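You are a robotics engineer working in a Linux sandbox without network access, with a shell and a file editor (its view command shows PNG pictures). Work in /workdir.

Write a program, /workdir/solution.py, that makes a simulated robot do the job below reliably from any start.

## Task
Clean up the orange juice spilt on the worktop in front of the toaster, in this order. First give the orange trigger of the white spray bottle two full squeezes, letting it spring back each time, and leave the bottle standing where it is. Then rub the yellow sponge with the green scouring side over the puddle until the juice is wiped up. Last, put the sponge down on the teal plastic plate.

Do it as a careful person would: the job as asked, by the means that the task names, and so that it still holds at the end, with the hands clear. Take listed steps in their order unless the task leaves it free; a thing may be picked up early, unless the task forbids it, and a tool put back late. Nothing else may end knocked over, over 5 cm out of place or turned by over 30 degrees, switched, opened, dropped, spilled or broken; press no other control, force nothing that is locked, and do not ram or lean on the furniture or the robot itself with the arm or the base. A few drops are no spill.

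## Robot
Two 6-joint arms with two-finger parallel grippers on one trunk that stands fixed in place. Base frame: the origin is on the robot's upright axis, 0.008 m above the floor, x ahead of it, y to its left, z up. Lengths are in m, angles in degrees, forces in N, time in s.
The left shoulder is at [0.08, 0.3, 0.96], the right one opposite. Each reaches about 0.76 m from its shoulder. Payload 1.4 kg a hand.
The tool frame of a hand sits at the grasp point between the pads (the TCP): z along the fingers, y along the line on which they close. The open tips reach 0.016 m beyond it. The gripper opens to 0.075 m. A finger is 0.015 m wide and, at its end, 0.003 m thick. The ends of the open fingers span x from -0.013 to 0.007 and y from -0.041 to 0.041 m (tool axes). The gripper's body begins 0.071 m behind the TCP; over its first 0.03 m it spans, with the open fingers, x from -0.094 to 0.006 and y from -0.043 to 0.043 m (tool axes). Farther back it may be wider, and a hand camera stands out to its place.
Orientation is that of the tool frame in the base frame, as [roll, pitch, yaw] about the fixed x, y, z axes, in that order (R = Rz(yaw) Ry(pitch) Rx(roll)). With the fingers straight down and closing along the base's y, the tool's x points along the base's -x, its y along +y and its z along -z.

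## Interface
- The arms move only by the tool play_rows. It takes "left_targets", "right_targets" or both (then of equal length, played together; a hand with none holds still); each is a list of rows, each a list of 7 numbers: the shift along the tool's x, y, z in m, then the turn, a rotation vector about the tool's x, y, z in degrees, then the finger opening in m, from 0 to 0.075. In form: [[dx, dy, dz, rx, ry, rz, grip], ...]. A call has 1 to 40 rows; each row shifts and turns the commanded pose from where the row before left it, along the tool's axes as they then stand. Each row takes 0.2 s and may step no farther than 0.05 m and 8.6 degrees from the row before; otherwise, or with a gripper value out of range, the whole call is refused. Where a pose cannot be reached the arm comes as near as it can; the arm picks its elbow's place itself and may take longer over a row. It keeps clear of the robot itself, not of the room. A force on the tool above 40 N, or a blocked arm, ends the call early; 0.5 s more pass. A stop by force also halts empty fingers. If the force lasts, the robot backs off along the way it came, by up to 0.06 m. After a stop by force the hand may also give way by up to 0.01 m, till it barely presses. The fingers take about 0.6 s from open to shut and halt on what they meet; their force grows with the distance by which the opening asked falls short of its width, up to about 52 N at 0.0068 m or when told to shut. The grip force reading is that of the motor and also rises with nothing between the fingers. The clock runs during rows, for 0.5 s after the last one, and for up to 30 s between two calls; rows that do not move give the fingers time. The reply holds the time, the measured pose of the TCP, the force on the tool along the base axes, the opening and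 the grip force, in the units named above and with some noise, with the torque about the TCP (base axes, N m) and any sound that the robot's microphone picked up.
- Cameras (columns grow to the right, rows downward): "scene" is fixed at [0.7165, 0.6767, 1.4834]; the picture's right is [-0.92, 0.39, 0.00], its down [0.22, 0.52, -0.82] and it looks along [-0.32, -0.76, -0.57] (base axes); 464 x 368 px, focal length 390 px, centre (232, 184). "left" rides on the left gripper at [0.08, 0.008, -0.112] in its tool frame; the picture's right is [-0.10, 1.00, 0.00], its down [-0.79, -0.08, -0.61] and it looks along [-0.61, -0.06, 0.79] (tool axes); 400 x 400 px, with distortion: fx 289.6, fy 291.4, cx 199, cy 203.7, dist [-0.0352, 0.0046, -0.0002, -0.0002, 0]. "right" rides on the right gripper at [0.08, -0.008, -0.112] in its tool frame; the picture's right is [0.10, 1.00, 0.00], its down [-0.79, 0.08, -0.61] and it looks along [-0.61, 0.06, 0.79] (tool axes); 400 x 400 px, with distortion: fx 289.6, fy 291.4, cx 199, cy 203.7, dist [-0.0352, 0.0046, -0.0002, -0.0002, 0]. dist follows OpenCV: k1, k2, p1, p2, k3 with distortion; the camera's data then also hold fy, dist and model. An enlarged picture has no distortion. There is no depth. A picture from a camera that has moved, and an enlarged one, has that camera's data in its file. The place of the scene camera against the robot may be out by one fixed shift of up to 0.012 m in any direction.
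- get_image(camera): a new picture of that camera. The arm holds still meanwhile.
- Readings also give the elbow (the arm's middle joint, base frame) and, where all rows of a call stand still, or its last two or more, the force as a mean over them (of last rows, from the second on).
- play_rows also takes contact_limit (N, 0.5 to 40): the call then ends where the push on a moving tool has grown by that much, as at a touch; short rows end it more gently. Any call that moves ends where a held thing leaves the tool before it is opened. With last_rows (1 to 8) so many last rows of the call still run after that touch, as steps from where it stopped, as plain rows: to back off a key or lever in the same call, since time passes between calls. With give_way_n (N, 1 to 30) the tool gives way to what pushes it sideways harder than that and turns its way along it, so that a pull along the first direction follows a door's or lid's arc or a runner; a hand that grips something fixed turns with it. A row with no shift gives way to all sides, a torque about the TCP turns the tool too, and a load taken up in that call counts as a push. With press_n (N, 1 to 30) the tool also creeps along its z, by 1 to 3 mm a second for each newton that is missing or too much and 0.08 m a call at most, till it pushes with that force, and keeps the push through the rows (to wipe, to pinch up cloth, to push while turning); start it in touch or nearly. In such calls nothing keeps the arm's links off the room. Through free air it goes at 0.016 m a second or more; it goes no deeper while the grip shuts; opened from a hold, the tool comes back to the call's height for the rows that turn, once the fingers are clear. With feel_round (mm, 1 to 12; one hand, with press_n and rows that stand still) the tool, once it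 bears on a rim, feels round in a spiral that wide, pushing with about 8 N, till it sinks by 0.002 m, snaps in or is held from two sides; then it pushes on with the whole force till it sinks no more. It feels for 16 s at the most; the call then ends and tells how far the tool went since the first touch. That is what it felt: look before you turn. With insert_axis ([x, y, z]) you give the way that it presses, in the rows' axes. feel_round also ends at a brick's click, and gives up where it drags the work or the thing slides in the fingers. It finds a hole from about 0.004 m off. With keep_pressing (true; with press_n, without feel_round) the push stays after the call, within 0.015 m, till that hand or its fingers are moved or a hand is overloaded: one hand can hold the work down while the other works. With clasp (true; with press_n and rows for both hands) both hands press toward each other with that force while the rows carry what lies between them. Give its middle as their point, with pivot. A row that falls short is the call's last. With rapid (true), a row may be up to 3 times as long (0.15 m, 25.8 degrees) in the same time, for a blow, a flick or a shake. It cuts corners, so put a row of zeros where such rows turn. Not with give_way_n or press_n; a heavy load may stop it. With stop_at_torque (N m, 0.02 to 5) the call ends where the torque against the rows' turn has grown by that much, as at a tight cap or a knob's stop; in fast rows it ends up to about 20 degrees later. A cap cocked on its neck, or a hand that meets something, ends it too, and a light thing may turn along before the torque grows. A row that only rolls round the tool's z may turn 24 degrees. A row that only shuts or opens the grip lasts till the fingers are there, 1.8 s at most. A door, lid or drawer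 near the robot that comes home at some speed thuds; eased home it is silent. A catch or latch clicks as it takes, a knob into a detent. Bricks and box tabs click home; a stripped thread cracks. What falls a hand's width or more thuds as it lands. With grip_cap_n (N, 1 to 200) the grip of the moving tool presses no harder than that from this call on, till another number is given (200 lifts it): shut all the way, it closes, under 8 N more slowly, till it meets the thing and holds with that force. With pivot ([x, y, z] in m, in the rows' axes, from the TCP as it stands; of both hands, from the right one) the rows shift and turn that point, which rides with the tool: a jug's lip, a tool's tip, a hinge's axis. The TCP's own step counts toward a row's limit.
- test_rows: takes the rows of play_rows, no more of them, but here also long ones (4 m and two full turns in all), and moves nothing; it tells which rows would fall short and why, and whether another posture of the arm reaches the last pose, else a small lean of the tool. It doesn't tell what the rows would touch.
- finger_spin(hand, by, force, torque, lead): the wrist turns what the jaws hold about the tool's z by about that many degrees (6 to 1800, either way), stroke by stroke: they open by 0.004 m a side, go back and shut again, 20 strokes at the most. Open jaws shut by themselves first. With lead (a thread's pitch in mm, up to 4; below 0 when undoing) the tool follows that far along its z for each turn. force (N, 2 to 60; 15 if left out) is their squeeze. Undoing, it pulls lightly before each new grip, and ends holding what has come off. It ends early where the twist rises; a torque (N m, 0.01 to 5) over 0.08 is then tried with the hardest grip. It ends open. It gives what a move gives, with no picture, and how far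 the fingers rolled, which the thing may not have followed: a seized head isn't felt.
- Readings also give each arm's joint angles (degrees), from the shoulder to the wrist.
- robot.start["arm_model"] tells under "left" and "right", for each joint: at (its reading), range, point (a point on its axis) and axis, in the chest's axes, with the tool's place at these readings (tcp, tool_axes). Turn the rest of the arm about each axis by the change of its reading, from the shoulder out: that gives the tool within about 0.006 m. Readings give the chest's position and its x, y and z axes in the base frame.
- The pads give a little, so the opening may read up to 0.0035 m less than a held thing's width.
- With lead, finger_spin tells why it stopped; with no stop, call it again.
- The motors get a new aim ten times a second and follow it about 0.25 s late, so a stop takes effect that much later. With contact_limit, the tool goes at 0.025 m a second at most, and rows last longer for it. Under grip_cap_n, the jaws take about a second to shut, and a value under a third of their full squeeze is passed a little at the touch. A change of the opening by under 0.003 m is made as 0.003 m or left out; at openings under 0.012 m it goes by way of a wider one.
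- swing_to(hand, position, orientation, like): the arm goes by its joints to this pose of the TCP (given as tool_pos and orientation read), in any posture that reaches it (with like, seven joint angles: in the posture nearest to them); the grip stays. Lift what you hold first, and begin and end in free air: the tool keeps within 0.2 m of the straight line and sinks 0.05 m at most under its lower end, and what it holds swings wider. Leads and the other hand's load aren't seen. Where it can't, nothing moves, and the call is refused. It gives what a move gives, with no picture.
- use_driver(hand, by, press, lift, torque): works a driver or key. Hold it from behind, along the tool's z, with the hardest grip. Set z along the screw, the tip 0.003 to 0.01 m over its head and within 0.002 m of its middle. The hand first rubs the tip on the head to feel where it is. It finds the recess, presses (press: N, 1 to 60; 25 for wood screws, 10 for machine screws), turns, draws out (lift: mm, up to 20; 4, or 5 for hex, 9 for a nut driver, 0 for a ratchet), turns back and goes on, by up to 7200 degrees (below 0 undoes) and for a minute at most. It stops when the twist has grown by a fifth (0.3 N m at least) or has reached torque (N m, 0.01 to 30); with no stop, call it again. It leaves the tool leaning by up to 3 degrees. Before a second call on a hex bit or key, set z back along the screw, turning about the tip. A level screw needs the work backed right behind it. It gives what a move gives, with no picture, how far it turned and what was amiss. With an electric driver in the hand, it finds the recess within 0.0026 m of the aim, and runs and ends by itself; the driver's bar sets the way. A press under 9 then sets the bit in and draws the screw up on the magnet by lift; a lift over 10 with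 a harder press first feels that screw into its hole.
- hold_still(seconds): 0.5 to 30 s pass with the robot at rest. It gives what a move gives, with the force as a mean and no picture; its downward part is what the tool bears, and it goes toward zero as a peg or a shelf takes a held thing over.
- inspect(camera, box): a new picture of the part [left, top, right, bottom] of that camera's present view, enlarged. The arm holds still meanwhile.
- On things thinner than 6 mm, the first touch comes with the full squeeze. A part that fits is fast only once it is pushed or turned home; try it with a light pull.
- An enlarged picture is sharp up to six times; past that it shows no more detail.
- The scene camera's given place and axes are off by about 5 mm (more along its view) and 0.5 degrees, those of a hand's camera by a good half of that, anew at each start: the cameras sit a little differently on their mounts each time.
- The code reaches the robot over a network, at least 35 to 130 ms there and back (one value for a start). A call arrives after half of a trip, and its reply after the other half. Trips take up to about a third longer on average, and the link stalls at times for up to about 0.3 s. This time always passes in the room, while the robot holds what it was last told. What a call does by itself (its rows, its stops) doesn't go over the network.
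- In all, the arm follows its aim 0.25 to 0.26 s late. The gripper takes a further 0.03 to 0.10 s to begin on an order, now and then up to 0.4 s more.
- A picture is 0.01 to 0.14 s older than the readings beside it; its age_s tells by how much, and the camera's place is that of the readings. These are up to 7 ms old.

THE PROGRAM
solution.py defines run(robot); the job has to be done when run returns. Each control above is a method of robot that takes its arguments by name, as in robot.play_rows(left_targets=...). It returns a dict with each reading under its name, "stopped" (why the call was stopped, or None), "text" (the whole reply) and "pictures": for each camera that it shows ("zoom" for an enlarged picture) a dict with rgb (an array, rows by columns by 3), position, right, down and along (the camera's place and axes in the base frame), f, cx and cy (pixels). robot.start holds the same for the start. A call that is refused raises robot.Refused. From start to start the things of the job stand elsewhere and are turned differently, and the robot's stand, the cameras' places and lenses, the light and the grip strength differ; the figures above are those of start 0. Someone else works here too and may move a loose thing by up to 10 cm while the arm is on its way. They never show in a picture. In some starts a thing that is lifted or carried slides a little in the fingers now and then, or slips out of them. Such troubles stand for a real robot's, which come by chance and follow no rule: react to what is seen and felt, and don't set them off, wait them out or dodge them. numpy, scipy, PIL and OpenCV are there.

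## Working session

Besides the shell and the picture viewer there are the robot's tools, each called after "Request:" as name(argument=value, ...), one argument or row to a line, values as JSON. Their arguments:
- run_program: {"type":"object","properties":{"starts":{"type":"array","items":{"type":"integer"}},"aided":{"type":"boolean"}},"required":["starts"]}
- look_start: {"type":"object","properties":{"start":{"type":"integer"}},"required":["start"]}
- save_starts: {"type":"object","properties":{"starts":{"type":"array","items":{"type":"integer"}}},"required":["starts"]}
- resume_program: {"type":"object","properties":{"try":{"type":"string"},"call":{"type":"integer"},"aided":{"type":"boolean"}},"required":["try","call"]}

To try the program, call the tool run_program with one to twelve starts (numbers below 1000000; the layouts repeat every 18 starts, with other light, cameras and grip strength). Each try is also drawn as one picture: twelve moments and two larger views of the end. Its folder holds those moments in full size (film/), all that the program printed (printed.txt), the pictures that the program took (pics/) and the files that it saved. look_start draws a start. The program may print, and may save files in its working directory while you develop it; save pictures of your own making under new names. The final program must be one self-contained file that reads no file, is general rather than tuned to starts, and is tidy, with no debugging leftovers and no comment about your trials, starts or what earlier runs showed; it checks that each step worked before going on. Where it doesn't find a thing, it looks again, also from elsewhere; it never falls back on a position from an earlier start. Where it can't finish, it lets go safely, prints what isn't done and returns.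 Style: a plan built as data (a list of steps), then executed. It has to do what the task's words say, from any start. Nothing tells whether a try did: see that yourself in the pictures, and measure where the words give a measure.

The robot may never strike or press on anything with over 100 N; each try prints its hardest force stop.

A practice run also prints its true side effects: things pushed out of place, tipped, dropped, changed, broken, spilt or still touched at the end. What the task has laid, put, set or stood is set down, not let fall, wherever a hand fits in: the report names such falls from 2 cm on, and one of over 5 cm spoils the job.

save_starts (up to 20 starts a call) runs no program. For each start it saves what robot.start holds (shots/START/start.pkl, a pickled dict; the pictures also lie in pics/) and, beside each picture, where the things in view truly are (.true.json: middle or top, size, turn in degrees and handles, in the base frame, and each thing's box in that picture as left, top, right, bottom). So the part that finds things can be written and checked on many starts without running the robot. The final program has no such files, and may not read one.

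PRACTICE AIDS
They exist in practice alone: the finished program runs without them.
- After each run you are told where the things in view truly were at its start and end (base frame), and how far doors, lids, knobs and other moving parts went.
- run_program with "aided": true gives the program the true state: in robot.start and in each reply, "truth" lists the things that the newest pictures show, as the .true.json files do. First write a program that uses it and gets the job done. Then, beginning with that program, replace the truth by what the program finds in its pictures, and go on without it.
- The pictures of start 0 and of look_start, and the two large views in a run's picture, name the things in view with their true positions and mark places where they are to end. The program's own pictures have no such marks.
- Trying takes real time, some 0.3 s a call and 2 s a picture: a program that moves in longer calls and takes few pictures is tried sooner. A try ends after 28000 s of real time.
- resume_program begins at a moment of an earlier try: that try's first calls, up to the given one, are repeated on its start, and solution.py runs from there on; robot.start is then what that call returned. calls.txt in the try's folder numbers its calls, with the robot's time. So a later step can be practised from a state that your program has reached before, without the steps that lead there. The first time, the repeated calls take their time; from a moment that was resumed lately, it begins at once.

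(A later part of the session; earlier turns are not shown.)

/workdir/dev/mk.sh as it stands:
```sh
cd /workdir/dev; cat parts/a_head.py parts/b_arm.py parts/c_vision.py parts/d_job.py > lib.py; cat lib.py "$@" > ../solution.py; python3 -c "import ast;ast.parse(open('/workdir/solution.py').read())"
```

```bash
cd /workdir/dev && cat parts/c_vision.py
```

```text
# ---------------------------------------------------------------- pictures

def grown(mask, pixels):
    size = 2 * int(round(pixels)) + 1
    disc = cv2.getStructuringElement(cv2.MORPH_ELLIPSE, (size, size))
    return cv2.dilate(mask.astype(np.uint8), disc) > 0


def closed(mask, pixels):
    return ~grown(~grown(mask, pixels), pixels)


def opened(mask, pixels):
    square = np.ones((pixels, pixels), bool)
    return binary_opening(mask, square)


def peak(values, pixels):
    return cv2.dilate(values, np.ones((2 * pixels + 1,) * 2, np.uint8))


def blobs(mask):
    """(area, middle, mask) of each connected part, the largest first."""
    count, labels, stats, middles = cv2.connectedComponentsWithStats(mask.astype(np.uint8))
    areas = stats[:, cv2.CC_STAT_AREA]
    order = sorted(range(1, count), key=lambda i: -areas[i])[:40]
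    return [(areas[i], middles[i], labels == i) for i in order if areas[i] >= 6]


class View:
    """A picture without distortion and colour cast, and the camera that took it."""

    def __init__(self, picture, cast=None):
        rgb, self.f = picture["rgb"], picture["f"]
        self.centre = np.array([picture["cx"], picture["cy"]])
        self.origin = np.array(picture["position"], float)
        self.axes = np.column_stack([picture["right"], picture["down"], picture["along"]])
        if "dist" in picture:
            ideal, real = (np.array([[self.f, 0, self.centre[0]], [0, fy, self.centre[1]], [0, 0, 1]])
                           for fy in (self.f, picture.get("fy", self.f)))
            rgb = cv2.undistort(rgb, real, np.array(picture["dist"], float), None, ideal)
        smooth = cv2.GaussianBlur(rgb.astype(np.float32), (0, 0), 0.9)
        self.logs = np.log(smooth + 8)
        self.light = smooth.mean(axis=2)
        red, blue = (self.logs[..., channel] - self.logs[..., 1] for channel in (0, 2))
        if cast is None:
            plain = (self.light >= np.median(self.light)) & (np.hypot(red, blue) < 0.3)
            cast = (np.median(red[plain]), np.median(blue[plain])) if plain.any() else (0, 0)
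        self.cast, self.red, self.blue = cast, red - cast[0], blue - cast[1]
        self.hidden = np.ones(self.light.shape, bool)
        self.hidden[2:-2, 2:-2] = False

    def depth(self, points):
        return (points - self.origin) @ self.axes[:, 2]

    def project(self, points):
        local = (points - self.origin) @ self.axes
        return self.centre + self.f * local[..., :2] / np.maximum(local[..., 2:], 0.005)

    def ray(self, pixels):
        return (pixels - self.centre) / self.f @ self.axes[:, :2].T + self.axes[:, 2]

    def on_level(self, pixels, height):
        rays = self.ray(np.asarray(pixels, float))
        return self.origin + rays * (height - self.origin[2]) / rays[..., 2:]

    def scale(self, point):
        """Pixels per metre at a point."""
        return self.f / max(self.depth(point), 0.02)

    def box(self, point, radius):
        """The part of the picture that shows all within a radius of a point."""
        size = np.array(self.light.shape[::-1])
        half = np.clip(radius * self.scale(point) * size / size[1], size / 12, size / 2)
        middle = np.clip(self.project(point), half, size - half)
        return [int(edge) for edge in (*(middle - half), *(middle + half))]

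    def silhouette(self, parts):
        """Mask of convex parts, each given by its corner points."""
        mask = np.zeros(self.light.shape, np.uint8)
        for part in parts:
            pixels = np.clip(self.project(part), -5000, 5000).round().astype(np.int32)
            cv2.fillConvexPoly(mask, cv2.convexHull(pixels), 1)
        return mask > 0

    def behind(self, middles, radii, point):
        """Mask of those balls that are nearer than a point."""
        mask = np.zeros(self.light.shape, np.uint8)
        for middle, radius in zip(middles, radii):
            if 0.05 < self.depth(middle) < self.depth(point):
                cv2.circle(mask, [int(value) for value in self.project(middle)], int(radius * self.scale(middle)), 1, -1)
        return mask > 0

    def coloured(self, colour):
        """Mask of a colour, with its rim where the colour has half its strength."""
        red, blue = self.red, self.blue
        r, g, b = (np.exp(self.logs[..., 1] + tint) for tint in (red, 0, blue))
        if colour == "orange":
            sure, strength = (red > 0.2) & (red - blue > 0.42) & (red > 0.55 * peak(red, 12)), r - (g + b) / 2
        elif colour == "teal":
            sure, strength = (red < -0.17) & (blue > 0.36 * red) & (blue < 0.2) & (self.light > 50), g - r
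        elif colour == "green":
            pale = opened((red < -0.1) & (blue < 0.36 * red) & (blue > 3.5 * red), 3)
            labels = cv2.connectedComponents(pale.astype(np.uint8))[1]
            sure, strength = np.isin(labels, labels[pale & (red < -0.17) & (blue < -0.17)]), g - np.maximum(r, b)
        else:
            sure, strength = (red >= -0.2) & (blue < -0.22) & (red < -0.5 * blue), np.minimum(r, g) - b
        sure = opened(sure, 2)
        rim = grown(sure, 2) & (strength > 0.47 * peak(strength * sure, 4))
        return closed(rim | ~grown(~sure, 4), 1) & ~self.hidden

    def outline(self, mask, count=150):
        """Evenly spread points of a mask's rim, without those where something hides it."""
        rims = cv2.findContours(mask.astype(np.uint8), cv2.RETR_EXTERNAL, cv2.CHAIN_APPROX_NONE)[0]
        points = np.vstack([np.zeros((0, 2), int)] + [rim[:, 0] for rim in rims])
        points = points[~grown(self.hidden, 3)[points[:, 1], points[:, 0]]]
        return points[::max(1, len(points) // count)].astype(float)


# ---------------------------------------------------------------- shapes of the things

def ring(radius, height, count=32):
    return np.array([towards(360 * i / count) * radius + UP * height for i in range(count)])


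def drum(radius, low, high):
    return np.vstack([ring(radius, low), ring(radius, high)])


def prism(profile, half_width):
    return np.array([[x, y, z] for x, z in profile for y in (-half_width, half_width)])


def sponge_layer(low, high, rounding=0.007):
    half = SPONGE_SIZE[:2] / 2 - rounding
    return np.vstack([ring(rounding, z, 12) + [sx * half[0], sy * half[1], 0]
                      for sx, sy, z in product((-1, 1), (-1, 1), (low, high))])


def spray_head(pull=0.0):
    """The head's orange parts: origin in the collar's foot, x along the nozzle."""
    pivot = np.array([0.035, 0.0, 0.038])
    knee = [(0.0407, 0.0112), (0.0472, 0.0112)]
    trigger = [prism(knee + [(0.033, 0.035), (0.040, 0.0365)], 0.007),
               prism(knee + [(0.040, -0.0084), (0.0447, -0.0084)], 0.007)]
    collar, stem = drum(0.0165, 0, 0.0165), drum(0.0108, 0.015, 0.0283)
    nozzle = prism(product((0.045, 0.058), (0.0422, 0.0575)), 0.0077)
    return Shape({"orange": [collar, stem, nozzle]
                  + [(part - pivot) @ turn([0, pull, 0]).T + pivot for part in trigger]}, head_covers)


def head_covers(eye):
    """White parts in front of the orange ones, as seen from eye."""
    flank = [(-0.018, 0.029), (0.012, 0.030), (0.045, 0.0395), (0.045, 0.06), (-0.018, 0.058)]
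    covers = [np.array([[x, np.copysign(0.011, eye[1]), z] for x, z in flank])]
    if eye[2] < 0:
        covers.append(drum(0.0138, -0.03, 0.0015))
    return covers


Shape = namedtuple("Shape", "parts covers", defaults=[lambda eye: []])
SPRAY_HEAD = spray_head()
SPONGE = Shape({"green": [sponge_layer(0.008, 0.0155)], "all": [sponge_layer(-0.0155, 0.0155)]})
PLATE = Shape({"teal": [np.vstack([ring(PLATE_RADIUS, PLATE_HEIGHT, 48), ring(0.065, 0.002)])]})


class Seen(namedtuple("Seen", "place axes match")):
    """The pose of a thing, and how well its shape matched the picture (0 to 1)."""

    @property
    def heading(self):
        return heading_of(self.axes[:, 0])

    def posed(self, parts):
        return [part @ self.axes.T + self.place for part in parts]

    def covers(self, shape, view):
        return self.posed(shape.covers(self.axes.T @ (view.origin - self.place)))


def rim_distance(view, points, parts):
    """Signed distance, in pixels, of picture points from the silhouette of convex parts."""
    nearest = np.full(len(points), np.inf)
    for part in parts:
        pixels = view.project(part)
        hull = pixels[cv2.convexHull(pixels.astype(np.float32), returnPoints=False)[:, 0]]
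        edges = np.roll(hull, -1, axis=0) - hull
        normals = edges[:, ::-1] * [1, -1] / (np.linalg.norm(edges, axis=1, keepdims=True) + 1e-12)
        nearest = np.minimum(nearest, (points @ normals.T - (hull * normals).sum(axis=1)).max(axis=1))
    return nearest + 0.5


def fit_shape(view, shape, masks, guess, orientations):
    """Pose in which a shape's outlines match those of the masks; None if there is none.

    The view's doubt tells how far the guess may be off in height, and the orientations in tilt.
    """
    outlines = {colour: view.outline(mask) for colour, mask in masks.items()}
    if min(len(points) for points in outlines.values()) < 15:
        return None
    tolerance = 1.0 + 0.0005 * view.scale(guess)
    first = next(iter(shape.parts))

    def posed(x, axes):
        return Seen(guess + x[:3] / 1000, turn([x[3], x[4], 0]) @ turn(UP * x[5]) @ axes, 0.0)

    def misfit(x, axes):
        seen = posed(x, axes)
        covers = seen.covers(shape, view)
        return np.concatenate([np.maximum(rim_distance(view, outlines[colour], seen.posed(parts)),
                                          1 - rim_distance(view, outlines[colour], covers))
                               for colour, parts in shape.parts.items()]) / tolerance

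    def residuals(x, axes, softness):
        errors = misfit(x, axes) / softness
        return np.r_[0.5 * np.sign(errors) * np.sqrt(np.log1p(errors ** 2)),
                     x[2] / 1000 / view.doubt[0], x[3:5] / view.doubt[1]]

    def rough_fit(axes):
        drawn = view.project(np.mean([part.mean(axis=0) for part in shape.parts[first]], axis=0) @ axes.T + guess)
        shift = (view.ray(outlines[first].mean(axis=0)) - view.ray(drawn)) * view.depth(guess)
        return least_squares(residuals, np.r_[shift * 1000, 0, 0, 0], args=(axes, 5), method="lm",
                             max_nfev=100), axes

    rough = sorted(map(rough_fit, orientations), key=lambda entry: entry[0].cost)[:3]
    fine = [(least_squares(residuals, fit.x, args=(axes, 1), method="lm", max_nfev=300), axes)
            for fit, axes in rough]
    fit, axes = min(fine, key=lambda entry: entry[0].cost)
    seen = posed(fit.x, axes)
    drawn = view.silhouette(seen.posed(shape.parts[first])) & ~view.silhouette(seen.covers(shape, view)) & ~view.hidden
    filled = masks[first][drawn].mean() if drawn.any() else 0.0
    match = min(filled, np.mean(np.abs(misfit(fit.x, axes)) < 1.5))
    return seen._replace(match=match) if match > GOOD_MATCH else None


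# ---------------------------------------------------------------- cameras

def take_picture(robot, camera, box):
    if box is None:
        return robot.get_image(camera=camera)["pictures"][camera]
    return robot.inspect(camera=camera, box=box)["pictures"]["zoom"]


class SceneView(View):
    """A new picture of the fixed camera."""

    doubt = (0.01, 0.5)

    def __init__(self, robot, arms, box=None, cast=None):
        super().__init__(take_picture(robot, "scene", box), cast)
        self.robot, self.arms = robot, arms

    def enlarged(self, point, radius):
        """A new, enlarged picture round a point, with the arms in front of it marked as hidden."""
        view = SceneView(self.robot, self.arms, self.box(point, radius), self.cast)
        for arm in self.arms:
            view.hidden |= view.behind(*arm.balls(arm.place, arm.axes), point)
        return view


FINGER_OUTLINE = np.array([[-0.0439, 0.038, -0.036], [-0.0055, 0.038, 0.0154], [0.0056, 0.038, 0.0155],
                           [0.0056, 0.0402, 0.0155], [0.0082, 0.0438, -0.0148], [0.0095, 0.0486, -0.031]])
FINGER_ROOT = np.array([[-0.09, 0.038, -0.071], [0.013, 0.038, -0.071], [0.013, 0.066, -0.071]])
PALM = np.array(list(product((-0.094, 0.015), (-0.12, 0.12), (-0.062, -0.1))))
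MOUNT_SHIFTS = np.array(list(product(np.arange(-7, 7.1, 0.5), np.arange(-7, 7.1, 0.5), range(-11, 12)))) / 1000


class HandView(View):
    """A new picture of a hand's camera, whose place is set right by the open fingers in it."""

    doubt = (0.03, 2.5)

    def __init__(self, arm, box=None, cast=None):
        super().__init__(take_picture(arm.robot, arm.side, box), cast)
        self.arm = arm

        def fingers(points):
            return [(points - [0, (OPEN - arm.width) / 2, 0]) * [1, side, 1] @ arm.axes.T + arm.place
                    for side in (-1, 1)]

        if box is None and arm.width > OPEN - 0.001:
            votes = sum(self.edge_votes(start, end) for finger in fingers(FINGER_OUTLINE)
                        for start, end in zip(finger, finger[1:]))
            arm.mount_votes = votes if arm.mount_votes is None else arm.mount_votes + votes
        if arm.mount_votes is not None:
            self.origin = self.origin - self.axes @ MOUNT_SHIFTS[np.argsort(arm.mount_votes)[-8:]].mean(axis=0)
        gripper = (fingers(FINGER_OUTLINE[:5]) + fingers(np.vstack([FINGER_OUTLINE[[0, 4, 5]], FINGER_ROOT]))
                   + [PALM @ arm.axes.T + arm.place])
        self.hidden |= grown(self.silhouette(gripper), 2)

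    def edge_votes(self, start, end):
        """Contrast across a straight edge, for each shift that the camera may have on its mount."""
        edge = self.project(end) - self.project(start)
        count = int(min(np.linalg.norm(edge), 25)) + 1
        points = start + (end - start) * (np.arange(count)[:, None] + 0.5) / count
        pixels = self.project(points + (MOUNT_SHIFTS @ self.axes.T)[:, None])
        sides = [cv2.remap(self.logs, (pixels + side * unit([-edge[1], edge[0]])).astype(np.float32), None,
                           cv2.INTER_LINEAR) for side in (-1, 1)]
        return np.sqrt(np.linalg.norm(sides[0] - sides[1], axis=-1)).sum(axis=1)

    def enlarged(self, point, radius):
        if self.depth(point) < 0.35:
            return self
        return HandView(self.arm, self.box(point, radius), self.cast)


# ---------------------------------------------------------------- finding things

GOOD_MATCH = 0.62
SPONGE_LIES = [turn(roll) for roll in ([0, 0, 0], [90, 0, 0], [-90, 0, 0], [180, 0, 0], [0, 90, 0], [0, -90, 0])]


def patches(view, mask, height, least, most):
    """(place, mask) of the blobs that, at this height, would be of that area and near the robot."""
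    found = []
    for area, middle, blob in blobs(mask):
        place = view.on_level(middle, height)
        if view.depth(place) > 0 and 0.25 < np.hypot(*place[:2]) < 0.95 and least < area / view.scale(place) ** 2 < most:
            found.append((place, blob))
    return found


def fit_head(view, guess, orientations):
    scale, mask = view.scale(guess), np.zeros_like(view.hidden)
    for area, middle, blob in blobs(closed(view.coloured("orange"), 0.002 * scale)):
        if np.linalg.norm(middle - view.project(guess + UP * 0.025)) < 0.085 * scale and 2e-5 < area / scale ** 2 < 3e-3:
            mask |= blob
    return fit_shape(view, SPRAY_HEAD, {"orange": mask}, guess, orientations)


def find_head(view, worktop):
    """The bottle's spray head; orange over a white neck and an orange label is tried first."""
    orange = view.coloured("orange")

    def likeness(guess):
        label, neck, head = (view.silhouette([drum(*size) + at_height(guess, worktop)])
                             for size in ((0.035, 0.03, 0.1), (0.02, 0.13, 0.17), (0.05, 0.2, 0.26)))
        areas = [orange[part].sum() / view.scale(guess) ** 2 for part in (label, head)]
        return (view.light * ~orange)[neck].sum() / (neck.sum() + 1) * np.clip(areas, [2e-4, 0], [1e-3, 3e-4]).prod()

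    guesses = [at_height(place, worktop + COLLAR_FOOT)
               for height, least, most in ((COLLAR_FOOT + 0.02, 5e-4, 0.01), (0.05, 2e-3, 0.03))
               for place, _ in patches(view, grown(orange, 4), worktop + height, least, most)]
    for guess in sorted(guesses, key=likeness, reverse=True)[:4]:
        seen = fit_head(view.enlarged(guess + UP * 0.025, 0.09), guess, [turn(UP * yaw) for yaw in range(0, 360, 30)])
        if seen:
            return seen
    return None


def find_plate(view, worktop):
    for place, _ in patches(view, view.coloured("teal"), worktop + 0.01, 0.001, 0.06)[:2]:
        near = view.enlarged(place, 0.16)
        for guess, teal in patches(near, near.coloured("teal"), worktop + 0.01, 0.001, 0.06)[:1]:
            near.hidden |= closed(near.coloured("green") | near.coloured("yellow"), 2)
            seen = fit_shape(near, PLATE, {"teal": teal}, at_height(guess, worktop), [np.eye(3)])
            if seen:
                return seen
    return None


def sponge_patches(view, worktop):
    """(place, green mask, whole mask) of each green patch with yellow beside it."""
    yellow = view.coloured("yellow")
    for place, green in patches(view, view.coloured("green"), worktop + 0.025, 1e-4, 0.02)[:6]:
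        scale = view.scale(place)
        beside = cv2.distanceTransform((~green).astype(np.uint8), cv2.DIST_L2, 3) < 0.07 * scale
        both = closed(green | yellow & beside, 1 + 0.002 * scale) & ~view.hidden
        yield place, green, np.any([blob for _, _, blob in blobs(both) if (blob & green).any()], axis=0)


def find_sponge(view, worktop):
    """The sponge, whichever face it lies on."""
    for place, _, _ in islice(sponge_patches(view, worktop), 3):
        near = view.enlarged(place, 0.1)
        for guess, green, whole in islice(sponge_patches(near, worktop), 2):
            fits = []
            for lie in SPONGE_LIES:
                middle = near.on_level(near.project(guess), worktop + np.abs(lie[2]) @ SPONGE_SIZE / 2)
                seen = fit_shape(near, SPONGE, {"all": whole, "green": green}, middle,
                                 [turn(UP * yaw) @ lie for yaw in (0, 45, 90, 135)])
                if seen and seen.match > 0.85:
                    return seen
                fits += [seen] if seen else []
            if fits:
                return max(fits, key=lambda seen: seen.match)
    return None


def juice_mask(view, around, contrast):
    """Where the picture is more orange, by that contrast, than the worktop in the mask around."""
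    red, blue = (tint - np.median(tint[around]) for tint in (view.red, view.blue))
    return opened((red - blue > contrast) & (red > 0.3 * contrast) & (red > -0.3 * blue) & ~view.hidden, 3)


def find_puddle(view, worktop, head):
    """Points of the juice: an orange patch, apart from the bottle, with plain worktop all round it."""
    bottle = view.silhouette([drum(BOTTLE_RADIUS, 0, BOTTLE_HEIGHT) + head.place - UP * COLLAR_FOOT])
    tint, candidates = view.red - view.blue, []
    for place, blob in patches(view, (tint > 0.29) & (view.red > 0.13) & ~bottle & ~view.hidden, worktop, 2e-4, 0.03):
        around = grown(blob, 0.03 * view.scale(place)) & ~grown(blob, 0.01 * view.scale(place))
        light = np.median(view.light[blob])
        plain = (tint < np.median(tint[blob]) - 0.2) & (view.light > 0.65 * light) & (view.light < 2 * light)
        if plain[around].mean() > 0.6:
            candidates.append((plain[around].mean() * np.sqrt(blob.sum()) / view.scale(place), blob))
    if not candidates:
        return None
    return view.on_level(np.argwhere(max(candidates, key=lambda entry: entry[0])[1])[:, ::-1], worktop)
```

```bash
cd /workdir/dev && sed -n 1,400p parts/d_job.py
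```

```text
# ---------------------------------------------------------------- poses of the hands

TRIGGER_GRIP = np.array([0.0145, 0.0, -0.013])      # between neck and trigger, from the collar's foot
PULLED = (0.036, 0.05)                              # finger openings with the trigger pulled home
STAND_OFF = 0.1
FINGERTIP = np.array([0.0056, 0.0, 0.0155])
SPONGE_GRIP = 0.043
CARRY, PRESS = 0.038, 0.02                          # how far the sponge is lifted, and aimed into the worktop


def trigger_pose(head, side, back):
    """Fingers that come from a side of the head and are that far back from closing on it."""
    axes = head.axes @ hand_axes(side, -8)
    return head.place + head.axes @ (TRIGGER_GRIP - towards(side) * back) - axes[:, 2] * 0.008, axes


def holding_pose(middle, heading, dip):
    """Fingers that hold the sponge across its width."""
    return middle - towards(heading) * 0.012 + UP * 0.008, hand_axes(heading, dip)


def touching_pose(spot, heading, dip):
    axes = hand_axes(heading, dip)
    return spot - axes @ FINGERTIP, axes


def raised(pose, up, back=0.0):
    place, axes = pose
    return place + UP * up - towards(heading_of(axes[:, 2])) * back, axes


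def through(stations, speed):
    return [pose for a, b in zip(stations, stations[1:]) for pose in straight(a, b, speed)]


def lies_flat(sponge):
    return abs(sponge.axes[2, 2]) > 0.8


# ---------------------------------------------------------------- the job

class Job:
    """What is known of the worktop, and what the steps of the plan do and check."""

    def __init__(self, robot):
        self.robot = robot
        self.arms = self.wiper, self.watcher = Arm(robot, "left"), Arm(robot, "right")
        self.sprayer = self.watcher
        self.camera = View(robot.start["pictures"]["scene"])
        self.worktop = USUAL_WORKTOP
        self.head = self.plate = self.sponge = self.puddle = self.juice = self.watched = None
        self.side = None                # the side of the head from which the fingers come
        self.dip = self.level = None    # how the sponge is held, and its middle's height on the worktop
        self.squeezes = 0
        for arm in self.arms:
            back = arm.place - towards(arm.bearing(arm.place)) * 0.02
            arm.way_out = at_height(back, max(back[2], self.worktop + 0.05)), arm.axes

    # ------------------------------------------------------------ getting about

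    def clearance(self, middles, radii):
        """The least gap between balls and the bottle or the plate."""
        gaps = [1.0]
        for thing, radius, top in ((self.head, BOTTLE_RADIUS, BOTTLE_HEIGHT), (self.plate, PLATE_RADIUS + 0.02, PLATE_HEIGHT)):
            if thing:
                gaps.append((np.maximum(flat_distance(middles, thing.place) - radius,
                                        middles[:, 2] - self.worktop - top) - radii).min())
        return min(gaps)

    def possible(self, arm, poses):
        return arm.reaches(poses, 3) and all(self.clearance(*hand_balls(*pose)) > 0.005 for pose in poses)

    def covered(self, arm, pose, points):
        """Share of the points that an arm in this pose hides from the scene camera."""
        middles, radii = arm.balls(*pose)
        rays, offsets = points - self.camera.origin, middles - self.camera.origin
        shares = np.clip(offsets @ rays.T / (rays ** 2).sum(axis=1), 0, 1)
        gaps = np.linalg.norm(offsets[:, None] - shares[..., None] * rays, axis=2) - radii[:, None]
        return np.clip(1 - gaps.min(axis=0) / 0.04, 0, 1).mean()

    def rest_pose(self, arm, bearing):
        return at_height(arm.base + towards(bearing) * 0.25, self.worktop + 0.19), hand_axes(bearing, 45)

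    def travel(self, arm, end):
        """Go through free air: directly if that way is clear, else with the hand drawn in."""
        start = arm.aim, arm.aim_axes
        way = arm.arc(start, end)
        gaps = [self.clearance(*hand_balls(*pose)) for pose in [start] + way]
        if min(gaps) < min(0.05, gaps[0], gaps[-1]) - 0.002:
            first, last = (self.rest_pose(arm, arm.bearing(place + axes @ arm.kinematics.wrist))
                           for place, axes in (start, end))
            way = arm.arc(start, first) + arm.arc(first, last) + arm.arc(last, end)
        if not arm.follow(way) and np.linalg.norm(arm.place - end[0]) > 0.03:
            raise Failed(f"the {arm.side} arm was held up on its way")

    def withdraw(self, arm):
        """Let go and get clear."""
        if arm is self.wiper and self.holds_sponge():
            arm.move(at_height(arm.aim, self.level), speed=0.04)
        if arm.opening < OPEN:
            arm.grip(OPEN)
        if arm.way_out:
            arm.move(*arm.way_out, speed=0.08)
            arm.way_out = None

    def park(self, arm):
        """Let go, and rest where the arm hides the least from the scene camera."""
        self.withdraw(arm)
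        middle = self.camera.on_level(self.camera.centre, self.worktop)
        places = [middle] + [thing.place for thing in (self.head, self.plate, self.sponge) if thing]
        points = np.vstack([place + ring(radius, 0, 8) for place in places for radius in (0.04, 0.1)])
        poses = [self.rest_pose(arm, np.copysign(bearing, arm.base[1])) for bearing in range(0, 91, 15)]
        pose = min(poses, key=lambda pose: round(self.covered(arm, pose, points), 2))
        if np.linalg.norm(pose[0] - arm.aim) > 0.03:
            self.travel(arm, pose)

    def park_both(self):
        for arm in self.arms:
            self.park(arm)

    def hands_clear(self):
        return all(arm.width > OPEN - 0.005 and arm.place[2] > self.worktop + 0.1
                   and self.clearance(*hand_balls(arm.place, arm.axes)) > 0.02 for arm in self.arms)

    # ------------------------------------------------------------ looking

    def scene(self):
        return SceneView(self.robot, self.arms)

    def views(self):
        """Pictures from one place after another: the scene camera's, then those of the free hands."""
        yield self.scene()
        for bearing, arm in product((-20, 10, -50, 40), self.arms):
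            if arm.opening == OPEN:
                self.withdraw(arm)
                self.travel(arm, self.rest_pose(arm, bearing * np.sign(arm.base[1])))
                yield self.scene()
                yield HandView(arm)

    def search(self, name, find, *known):
        for view in self.views():
            found = find(view, self.worktop, *known)
            if found is not None:
                return found
        raise Failed(f"the {name} is nowhere to be seen")

    def survey(self):
        """Find the things, and the worktop's height from the size at which the plate shows."""
        self.plate = self.search("plate", find_plate)
        self.park_both()
        self.plate = self.search("plate", find_plate)
        self.worktop = self.plate.place[2]
        self.head = self.search("spray bottle", find_head)
        self.juice = self.puddle = self.search("juice", find_puddle, self.head)
        self.wiper, self.watcher = sorted(self.arms, key=lambda arm: flat_distance(arm.base, self.plate.place))

    def surveyed(self):
        return self.puddle is not None

    # ------------------------------------------------------------ the spray bottle

    def look_at_head(self):
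        head = fit_head(HandView(self.sprayer), self.head.place, [turn(UP * self.head.heading)])
        if not head:
            raise Failed("the spray head is not where it was seen")
        self.head = head

    def trigger_error(self, back):
        return np.linalg.norm(self.sprayer.place - trigger_pose(self.head, self.side, back)[0])

    def reach_trigger(self):
        """Come from the side, with the arm that can do so best, and look again at each stop."""
        def ease(way):
            slack = min(way[0].kinematics.slack(*trigger_pose(self.head, way[1], back)) for back in (STAND_OFF, 0))
            return min(slack, 22) - 10 * flat_distance(way[0].base, self.head.place)

        self.park(self.sprayer)
        self.head = self.search("spray bottle", find_head)
        arm, side = self.sprayer, self.side = max(product(self.arms, (-90, 90)), key=ease)
        for _ in range(4):
            if not arm.reaches([trigger_pose(self.head, side, back) for back in (STAND_OFF, 0)]):
                raise Failed("the trigger is out of reach")
            self.travel(arm, trigger_pose(self.head, side, STAND_OFF))
            self.look_at_head()
            if self.trigger_error(STAND_OFF) < 0.03:
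                break
        arm.way_out = trigger_pose(self.head, side, STAND_OFF)
        for back in (0.035, 0.0):
            for _ in range(3):
                arm.settle(*trigger_pose(self.head, side, back), speed=0.05, within=0.002, tries=6)
                self.look_at_head()
                if self.trigger_error(back) > 0.015:
                    raise Failed("the spray bottle has moved")
                if self.trigger_error(back) < 0.003:
                    break

    def at_trigger(self):
        return self.sprayer.way_out is not None and self.trigger_error(0) < 0.007

    def squeeze(self):
        """Pull the trigger home and let it go; the hand gives way so that the neck's finger stays put."""
        arm = self.sprayer
        if self.trigger_error(0) > 0.003:
            arm.settle(*trigger_pose(self.head, self.side, 0), speed=0.03, within=0.002, tries=5)
        poses = [(arm.aim - self.head.axes[:, 0] * 0.008 * share, arm.aim_axes) for share in (0, 0.25, 0.75, 1)]
        if not arm.follow(poses[1:] + poses[-1:] * 2, [PULLED[0] - 0.006] * 5, grip_cap_n=38):
            arm.grip(PULLED[0] - 0.006)
        pulled = PULLED[0] < arm.width < PULLED[1] and arm.squeeze > 15
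        if not arm.follow(poses[-2::-1] + poses[:1] * 3, [OPEN] * 6):
            arm.grip(OPEN)
        self.squeezes += pulled and arm.width > OPEN - 0.002
        self.look_at_head()

    def leave_bottle(self):
        self.park(self.sprayer)
        self.head = self.search("spray bottle", find_head)

    def bottle_stands(self):
        return abs(self.head.place[2] - self.worktop - COLLAR_FOOT) < 0.05 and self.head.axes[2, 2] > 0.95

    # ------------------------------------------------------------ picking up the sponge

    def steepest_dip(self):
        """The steepest hold in which the sponge still gets to the puddle's far side and the plate."""
        arm = self.wiper
        far_side = self.puddle[flat_distance(self.puddle, arm.base).argmax()]
        places = [at_height(far_side - towards(arm.bearing(far_side)) * 0.015, self.worktop + 0.015),
                  at_height(self.plate.place, self.worktop + 0.015 + CARRY)]
        return next((dip for dip in range(54, 42, -2)
                     if arm.reaches([holding_pose(place, arm.bearing(place), dip) for place in places], 3)), 42)

    def grip_for(self, sponge, steepest):
        """(heading, dip) of fingers that can take and lift the sponge; None if there is none."""
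        bearing = self.wiper.bearing(sponge.place)
        heading = bearing + wrap(sponge.heading - bearing, 180)
        for dip in range(steepest, 41, -2) if lies_flat(sponge) else ():
            pose = holding_pose(at_height(sponge.place, self.worktop + 0.015), heading, dip)
            if self.possible(self.wiper, [pose, raised(pose, 0.04)]):
                return heading, dip
        return None

    def fingertips_on(self, spot, heading):
        """The steepest fingers that can touch a spot from above; None if there are none."""
        poses = (touching_pose(spot, heading, dip) for dip in range(51, 29, -3))
        return next((pose for pose in poses if self.possible(self.wiper, [pose, raised(pose, 0.015)])), None)

    def has_room(self, place, now):
        """Whether the sponge can be slid from where it is now to a place, clear of things and of the edge."""
        across = np.cross(UP, unit(self.plate.place - self.puddle.mean(axis=0)))
        outward = -across * np.sign(across @ self.plate.place)
        overhang = [(point - self.plate.place) @ outward for point in (place, now)]
        gaps = [self.clearance(at_height(point, self.worktop)[None], 0.045) for point in (place, now)]
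        return overhang[0] <= max(0.04, overhang[1]) and gaps[0] >= min(0, gaps[1])

    def slide_for(self, sponge, steepest):
        """Poses in which two fingertips press on the sponge, pull it, and turn it till it can be taken."""
        bearing = self.wiper.bearing(sponge.place)
        top = sponge.place + UP * (np.abs(sponge.axes[2]) @ SPONGE_SIZE) / 2
        if lies_flat(sponge):
            top = sponge.place + UP * SPONGE_SIZE[2] / 2
            slides = sorted(product((0, 0.04, 0.08, 0.12, 0.16), (0, -30, 30, -60, 60), range(-75, 76, 15)),
                            key=lambda slide: 500 * slide[0] + 0.1 * abs(slide[1]) + abs(slide[2]))
        else:
            veer = wrap(heading_of(sponge.axes[:, 2]) - bearing, 180)
            slides = [(0.05, veer, 0), (0.05, veer + 180, 0)]
        for pull, veer, twist in slides:
            away = towards(bearing + veer)
            outcomes = [sponge._replace(place=sponge.place - away * pull * share, axes=turn(UP * twist * share) @ sponge.axes)
                        for share in (0.65, 1.0)]
            if lies_flat(sponge) and not all(self.grip_for(outcome, steepest) for outcome in outcomes):
                continue
            if not all(self.has_room(outcome.place, sponge.place) for outcome in outcomes):
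                continue
            trail = away * (0.012 if pull and lies_flat(sponge) else 0.0)
            for heading in bearing - twist * np.array([0.5, 0.25, 0.75, 0, 1]):
                stations = [self.fingertips_on(top + trail, heading),
                            self.fingertips_on(top + trail - away * pull, heading),
                            self.fingertips_on(top + turn(UP * twist) @ trail - away * pull, heading + twist)]
                if all(stations) and self.possible(self.wiper, through(stations, 0.1)):
                    return stations
        raise Failed("the sponge is out of reach")

    def look_at_sponge(self):
        sponge = find_sponge(HandView(self.wiper), self.worktop)
        if not sponge:
            raise Failed("the sponge is not where it was seen")
        self.sponge = sponge

    def slide(self, stations):
        """The soft wrist lets pressing fingers creep outward, so they are aimed that much short."""
        arm = self.wiper
        arm.grip(0.04)
        arm.settle(*raised(stations[0], 0.01), within=0.003)
        arm.way_out = raised(stations[-1], 0.06, 0.04)
        pressed = [raised(station, -0.018, 0.008) for station in stations]
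        arm.follow(through([(arm.aim, arm.aim_axes), *pressed, raised(stations[-1], 0.015)], 0.04))
        self.withdraw(arm)

    def pick_up(self):
        arm = self.wiper
        self.park(arm)
        self.sponge = self.search("sponge", find_sponge)
        self.plate = self.search("plate", find_plate)
        steepest = self.steepest_dip()
        bearing = arm.bearing(self.sponge.place)
        reach = min(flat_distance(self.sponge.place, arm.base) - 0.07, 0.58)
        self.travel(arm, (at_height(arm.base + towards(bearing) * reach, self.worktop + 0.12), hand_axes(bearing, 46)))
        for _ in range(8):
            self.look_at_sponge()
            grip = self.grip_for(self.sponge, steepest)
            stations = [holding_pose(self.sponge.place, *grip)] if grip else self.slide_for(self.sponge, steepest)
            place, axes = raised(stations[0], 0.04 if grip else 0.025, 0.015 if grip else 0.025)
            if np.linalg.norm(arm.place - place) > 0.012 or np.linalg.norm(turn_between(arm.axes, axes)) > 8:
                arm.way_out = raised((place, axes), 0.03, 0.02)
                arm.settle(place, axes, speed=0.1, within=0.004, tries=2)
            elif grip:
                self.take(stations[0], grip[1])
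                return
            else:
                self.slide(stations)
        raise Failed("the sponge does not come to lie where it can be taken")

    def take(self, pose, dip):
        arm = self.wiper
        arm.settle(*raised(pose, 0.028), within=0.002, tries=2)
        arm.settle(*pose, within=0.002)
        if arm.place[2] > pose[0][2] + 0.007:
            raise Failed("the fingers did not get down beside the sponge")
        arm.grip(SPONGE_GRIP)
        self.dip, self.level = dip, self.sponge.place[2] + arm.place[2] - pose[0][2]
        if self.holds_sponge():
            arm.settle(*raised((arm.place, arm.axes), 0.025), tries=1)

    def holds_sponge(self):
        return self.wiper.opening == SPONGE_GRIP and self.wiper.squeeze > 2.0

    # ------------------------------------------------------------ wiping

    def sponge_over(self, place, lift):
        return holding_pose(at_height(place, self.level + lift), self.wiper.bearing(place), self.dip)

    def nearest_possible(self, place, lift, refuge):
        """The sponge over a place, or as little as need be from there towards a refuge."""
        for share in np.linspace(0, 1, 21):
            pose = self.sponge_over(place + (refuge - place) * share, max(lift, 0))
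            if self.possible(self.wiper, [pose]):
                return raised(pose, min(lift, 0))
        raise Failed("the sponge cannot be brought where it has to go")

    def carry(self, stations, speed):
        arm = self.wiper
        arrived = arm.follow(through([(arm.aim, arm.aim_axes), *stations], speed))
        arm.way_out = raised((at_height(arm.aim, self.level), arm.aim_axes), 0.09, 0.04)
        if not self.holds_sponge():
            raise Failed("the sponge slipped out of the fingers")
        if not arrived and flat_distance(arm.place, stations[-1][0]) > 0.02:
            raise Failed("the arm was held up with the sponge")

    def wipe(self):
        """Rub to and fro over the juice and a margin round it, then look what is left."""
        if self.watched is None:
            self.watched = self.juice_seen(self.puddle, 0.07)
        middle = self.juice.mean(axis=0)
        frame = turn(UP * self.wiper.bearing(middle))
        refuge = middle - frame[:, 0] * 0.06
        along, across, _ = np.maximum(np.abs((self.juice - middle) @ frame).max(axis=0) + 0.03 - SPONGE_SIZE / 2, 0.025)
        corners = [middle + frame @ [lane * along, side * across, 0]
                   for lane, side in ((-1, 1), (-1, -1), (0, -1), (0, 1), (1, 1), (1, -1))]
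        strokes = [self.nearest_possible(corner, -PRESS, refuge) for corner in corners + corners[-2::-1]]
        above = self.nearest_possible(corners[0], 0.025, refuge)
        aside = self.puddle.mean(axis=0) + unit(self.plate.place - self.puddle.mean(axis=0)) * 0.16
        self.carry([above], 0.1)
        self.carry(strokes + [above], 0.07)
        self.carry([raised(above, CARRY - 0.025), self.nearest_possible(aside, CARRY, self.wiper.base)], 0.1)
        left = self.juice_seen(self.watched, 0.015)
        self.juice = left + self.puddle.mean(axis=0) - self.watched.mean(axis=0)

    def juice_seen(self, expected, margin):
        """Points of juice near the expected ones, as the camera of the free hand shows them."""
        arm, middle = self.watcher, expected.mean(axis=0)
        self.travel(arm, self.rest_pose(arm, arm.bearing(self.puddle.mean(axis=0))))
        radius = flat_distance(expected, middle).max() + margin
        view = HandView(arm).enlarged(middle, radius + 0.02)
        region = view.silhouette([middle + ring(radius, 0)])
        stains = patches(view, juice_mask(view, region, 0.15), self.worktop, 1.5e-5, 1)
        pixels = [np.argwhere(stain)[:, ::-1] for _, stain in stains if region[stain].mean() > 0.7]
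        return view.on_level(np.vstack([np.zeros((0, 2))] + pixels), self.worktop)

    def wiped_up(self):
        return len(self.juice) == 0

    # ------------------------------------------------------------ putting the sponge away

    def put_on_plate(self):
        arm = self.wiper
        self.plate = find_plate(self.scene(), self.worktop) or self.plate
        for _ in range(4):
            aimed = self.plate.place
            self.carry([self.nearest_possible(aimed, CARRY, arm.base)], 0.1)
            self.plate = find_plate(HandView(arm), self.level - SPONGE_SIZE[2] / 2) or self.search("plate", find_plate)
```

```bash
cd /workdir/dev && sed -n '401,$p' parts/d_job.py; cat dbg.py; cat tv.sh; cat ed.py; cat rp.py; cat q.py; cat q2.py
```

```text
            if flat_distance(self.plate.place, aimed) < 0.02:
                break
        above = self.nearest_possible(self.plate.place, CARRY, arm.base)
        self.carry([above, raised(above, -CARRY - 0.006)], 0.04)
        arm.grip(OPEN)
        self.park(arm)
        self.sponge = self.search("sponge", find_sponge)
        self.plate = self.search("plate", find_plate)

    def sponge_on_plate(self):
        return flat_distance(self.sponge.place, self.plate.place) < 0.035 and lies_flat(self.sponge)


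# ---------------------------------------------------------------- the plan

Step = namedtuple("Step", "goal act check tries needs", defaults=[3, None])

AT_TRIGGER = Step("put the fingers round the trigger", Job.reach_trigger, Job.at_trigger, 5)
SPONGE_IN_HAND = Step("pick up the sponge", Job.pick_up, Job.holds_sponge, 5)
PLAN = [
    Step("raise the hands out of the way", Job.park_both, Job.hands_clear),
    Step("find the plate, the spray bottle and the juice", Job.survey, Job.surveyed, 2),
    AT_TRIGGER,
    Step("give the trigger its first squeeze", Job.squeeze, lambda job: job.squeezes >= 1, needs=AT_TRIGGER),
    Step("give the trigger its second squeeze", Job.squeeze, lambda job: job.squeezes >= 2, needs=AT_TRIGGER),
    Step("leave the bottle standing", Job.leave_bottle, Job.bottle_stands),
    SPONGE_IN_HAND,
    Step("wipe up the juice", Job.wipe, Job.wiped_up, 6, needs=SPONGE_IN_HAND),
    Step("put the sponge down on the plate", Job.put_on_plate, Job.sponge_on_plate, 5, needs=SPONGE_IN_HAND),
    Step("take the hands clear", Job.park_both, Job.hands_clear),
]


def execute(step, job):
    """Try a step till its check holds; what it needs is done again if that has come undone."""
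    for _ in range(step.tries):
        if step.needs and not step.needs.check(job):
            execute(step.needs, job)
        try:
            step.act(job)
            if step.check(job):
                return
            trouble = "its check did not hold"
        except (Failed, job.robot.Refused) as error:
            trouble = str(error)
        print(f"{step.goal}: {trouble}")
    raise Failed(f"could not {step.goal}")


def run(robot):
    job = Job(robot)
    for number, step in enumerate(PLAN):
        try:
            execute(step, job)
        except Failed as error:
            for arm in job.arms:
                with suppress(Failed, robot.Refused):
                    job.park(arm)
            print(f"Stopped: {error}. Not done:", "; ".join(left.goal for left in PLAN[number:]))
            return
    print("Done: sprayed twice, wiped up the juice and put the sponge on the plate.")


import pickle as _pk, time as _tm
np.set_printoptions(suppress=True,linewidth=220,precision=4)
class Spy:
    def __init__(s,r): s._r=r; s.start=r.start; s.Refused=r.Refused; s.log=[('start',{},r.start)]; s.txt=[]
    def __getattr__(s,n):
        def f(**k):
            r=getattr(s._r,n)(**k); s.log.append((n,k,r))
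            if n=='play_rows':
                sd='left' if 'left_targets' in k else 'right'
                ex=[l for l in r['text'].split('\n') if not l.startswith(('time','left_','right_','chest')) and 'joints allow' not in l]
                s.say(f"#{len(s.log)-1} t={r['time']} {sd[0]} n={len(k[sd+'_targets'])}",r[sd+'_tool_pos'],'F',r[sd+'_force'],'w',r[sd+'_gripper_width'],r[sd+'_grasp_force'],'q',[round(x) for x in r[sd+'_joint angles']],{a:b for a,b in k.items() if 'targets' not in a} or '',r['stopped'] or '',ex or '')
            else: s.say(f"#{len(s.log)-1}",n,*k.values())
            return r
        return f
    def say(s,*a): s.txt.append(' '.join(str(x) for x in a))
    def close(s):
        open('trace.txt','w').write('\n'.join(s.txt)+'\n'); _pk.dump(s.log,open('log.pkl','wb'))
def thing(r,name):
    return next((t for t in r.get('truth') or [] if t['name'].endswith(name)),None)
_fit=fit_shape
def fit_shape(view,shape,masks,guess,ors):
    global GOOD_MATCH
    g=GOOD_MATCH; GOOD_MATCH=-1; t0=_tm.process_time(); f=_fit(view,shape,masks,guess,ors); GOOD_MATCH=g
    nm={'orange':'spray bottle','teal':'plate'}.get(next(iter(shape.parts)),'sponge'); t=thing(_spy.log[-1][2],nm) or {}
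    ex=''
    if f and nm=='spray bottle' and isinstance(view,HandView):
        a=_job.sprayer; ex='pad '+str((f.axes.T@(a.place+a.axes[:,2]*.008-f.place)*1e3).round(1))
    if f: say('   > fit',nm,type(view).__name__[0],f.place,'yaw',round(f.heading,1),'up',f.axes[:,2].round(2),'m',round(f.match,2),ex,f'{_tm.process_time()-t0:.1f}s','|',t.get('centre',''),t.get('yaw',''),t.get('tilt',''))
    else: say('   > fit',nm,None)
    return f if f and f.match>g else None
_ex=execute
def execute(step,job):
    global _job
    _job=job; say('==',step.goal); return _ex(step,job)
_print=print
def print(*a): _print(*a); say('!!',*a)
_run=run
def run(robot):
    global say,_spy
    _spy=spy=Spy(robot); say=spy.say
    try: _run(spy)
    finally: spy.close()
_js=Job.juice_seen
def _js2(self,e,m):
    r=_js(self,e,m); say('   > juice',len(r),r.mean(0) if len(r) else '',np.ptp(r,axis=0) if len(r) else '','expected',e.mean(0),np.ptp(e,axis=0)); return r
Job.juice_seen=_js2
sed 's/ F \[[^]]*\]//; s/; the commanded pose is now the measured one//; s/stopped in row/STOP/' $1/trace.txt | cut -c1-190 | awk '/get_image|inspect/{p=$1; next} /^   >/{print p $0; next} {print}'
def sub(p,*pairs):
    p='/workdir/dev/parts/'+p; s=open(p).read()
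    for a,b in zip(pairs[::2],pairs[1::2]):
        assert s.count(a)==1,(s.count(a),a); s=s.replace(a,b)
    open(p,'w').write(s)
def block(p,a,b,new):
    p='/workdir/dev/parts/'+p; s=open(p).read(); i=s.index(a); j=s.index(b,i) if b else len(s); open(p,'w').write(s[:i]+new+s[j:])
import pickle,sys,glob
import lib
from lib import *
np.set_printoptions(suppress=True,linewidth=220,precision=4)
class RR:
    def __init__(s,L): s.start=L[0][2]
    def get_image(s,**k): return s.cur
    inspect=get_image
def views(run,want=None):
    L=pickle.load(open(glob.glob(f'/workdir/runs/{run}')[0]+'/log.pkl','rb')); r=RR(L); arms=[Arm(r,'left'),Arm(r,'right')]; cast={}
    for i,(n,k,rep) in enumerate(L):
        if want is not None and i>max(want): break
        if n=='play_rows':
            for a in arms: a.read(rep)
        if n in('get_image','inspect'):
            r.cur=rep; c=k['camera']; box=k.get('box')
            if want is not None and i not in want and (box or c=='scene' and not any(0<w-i<5 for w in want)): continue
            v=SceneView(r,arms,box,cast.get(c) if box else None) if c=='scene' else HandView(arms[c=='right'],box,cast.get(c) if box else None)
            cast[c]=v.cast; v.rep=rep
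            if want is None or i in want: yield i,v
def thing(r,name): return next((t for t in r.get('truth') or [] if t['name'].endswith(name)),None)
def draw(v,masks=(),parts=(),label='',k=1.5):
    im=np.clip((np.exp(v.logs)-8)*1.15,0,255).astype(np.uint8)[...,::-1].copy(); im[v.hidden]//=2
    im=cv2.resize(im,None,fx=k,fy=k,interpolation=cv2.INTER_CUBIC)
    for m,c in zip(masks,[(255,255,0),(255,0,255),(0,255,0)]):
        for p in v.outline(m,5000): im[int((p[1]+.5)*k),int((p[0]+.5)*k)]=c
    for p in parts:
        px=(v.project(p)+.5)*k; cv2.polylines(im,[cv2.convexHull(px.astype(np.int32))],True,(0,0,255),1)
    c=np.zeros((int(400*k),int(400*k),3),np.uint8); o=(im.shape[1]-c.shape[1])//2; im=im[:,o:o+c.shape[1]]; c[:im.shape[0]]=im
    cv2.putText(c,label,(3,16),0,.55,(0,255,0),1); return c
def save(ims,cols,out='/workdir/dev/t.png'):
    ims=list(ims)
    while len(ims)%cols: ims.append(np.zeros_like(ims[0]))
    cv2.imwrite(out,np.vstack([np.hstack(ims[i:i+cols]) for i in range(0,len(ims),cols)]))
FITS=[]; _fit=lib.fit_shape
def spy(view,shape,masks,guess,ors,*a,**k):
    g=lib.GOOD_MATCH; lib.GOOD_MATCH=-1; f=_fit(view,shape,masks,guess,ors,*a,**k); lib.GOOD_MATCH=g
    FITS.append((view,shape,masks,f)); return f if f and f.match>g else None
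lib.fit_shape=spy
def drawfit(e,label='',k=1.5):
    v,sh,m,f=e
    return draw(v,m.values(),[p for ps in sh.parts.values() for p in f.posed(ps)]+f.covers(sh,v) if f else [],label+(f' m={f.match:.2f}' if f else ''),k)
from lib import *
from data import *
import time
class R:
    def __init__(s,d): s.start=d
def mk(s):
    t=TR[s%18]; j=Job(R(start(s))); j.worktop=t['z']; b=t['spray bottle']
    j.head=Seen(np.array([*b['centre'][:2],t['z']+.21]),turn(UP*(b['yaw']+180)),1)
    j.plate=Seen(at_height(t['plastic plate']['centre'],t['z']),np.eye(3),1)
    j.sponge=Seen(np.array(t['sponge']['centre']),turn(UP*t['syaw']),1)
    j.puddle=np.vstack([t['puddle']+ring(r,0) for r in(.02,.035,.048)]); j.level=t['z']+.0155
    return j
if __name__=='__main__':
  for s in [0,1,2,3,4,5,6,7,26,9,10,11,12,13,14,15,16,17]:
    j=mk(s); st=j.steepest_dip(); g=j.grip_for(j.sponge,st); o=''
    t0=time.time()
    if not g:
        try: o=[(p.round(3),round(heading_of(a[:,2])),round(np.degrees(np.arcsin(-a[2,2])))) for p,a in j.slide_for(j.sponge,st)]
        except Failed as e: o=e
    a=j.sprayer
    ways=[(side + skew, far) for skew, far, side in product((0, 5, -5, 10, -10, 15, -15), (0.1, 0.08, 0.06), (-90, 90)) if a.reaches([trigger_pose(j.head, side + skew, back) for back in (far, 0)], 2)]
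    print(s,ways[:1],st,g,o,round(time.time()-t0,2))
  print(a.kinematics.joints(*j.rest_pose(a,0)))
  for s in starts():
    j=mk(s); j.dip=j.steepest_dip(); m=j.puddle.mean(0)
    print(s,[round(j.covered(j.wiper,j.nearest_possible(m+(j.plate.place-m)*sh,CARRY,j.wiper.base),j.puddle),2) for sh in(.4,.5,.6,.8,1)],end=' ')
from rp import *
ims=[]
for run,hs,ss,g,yaw in(('013_start0',[25,53],[66,72],[.5326,-.3147,1.1046],46),('013_start9',[24],[67,73,82,85],[.5653,-.2881,1.1255],44),('013_start17',[14],[43,76],[.5178,-.2048,1.128],44)):
    for i,v in views(run,hs+ss):
        FITS.clear(); v.enlarged=lambda *a:v
        if i in hs: fit_head(v,np.array(g),[turn(UP*yaw)])
        else: find_sponge(v,.905)
        ims.append(drawfit(FITS[0],f'{run} {i}',1.25)); print(run,i,FITS[0][3].place)
save(ims,4)
```

```bash
cd /workdir/dev && sh mk.sh dbg.py
```

```text
(no output)
```

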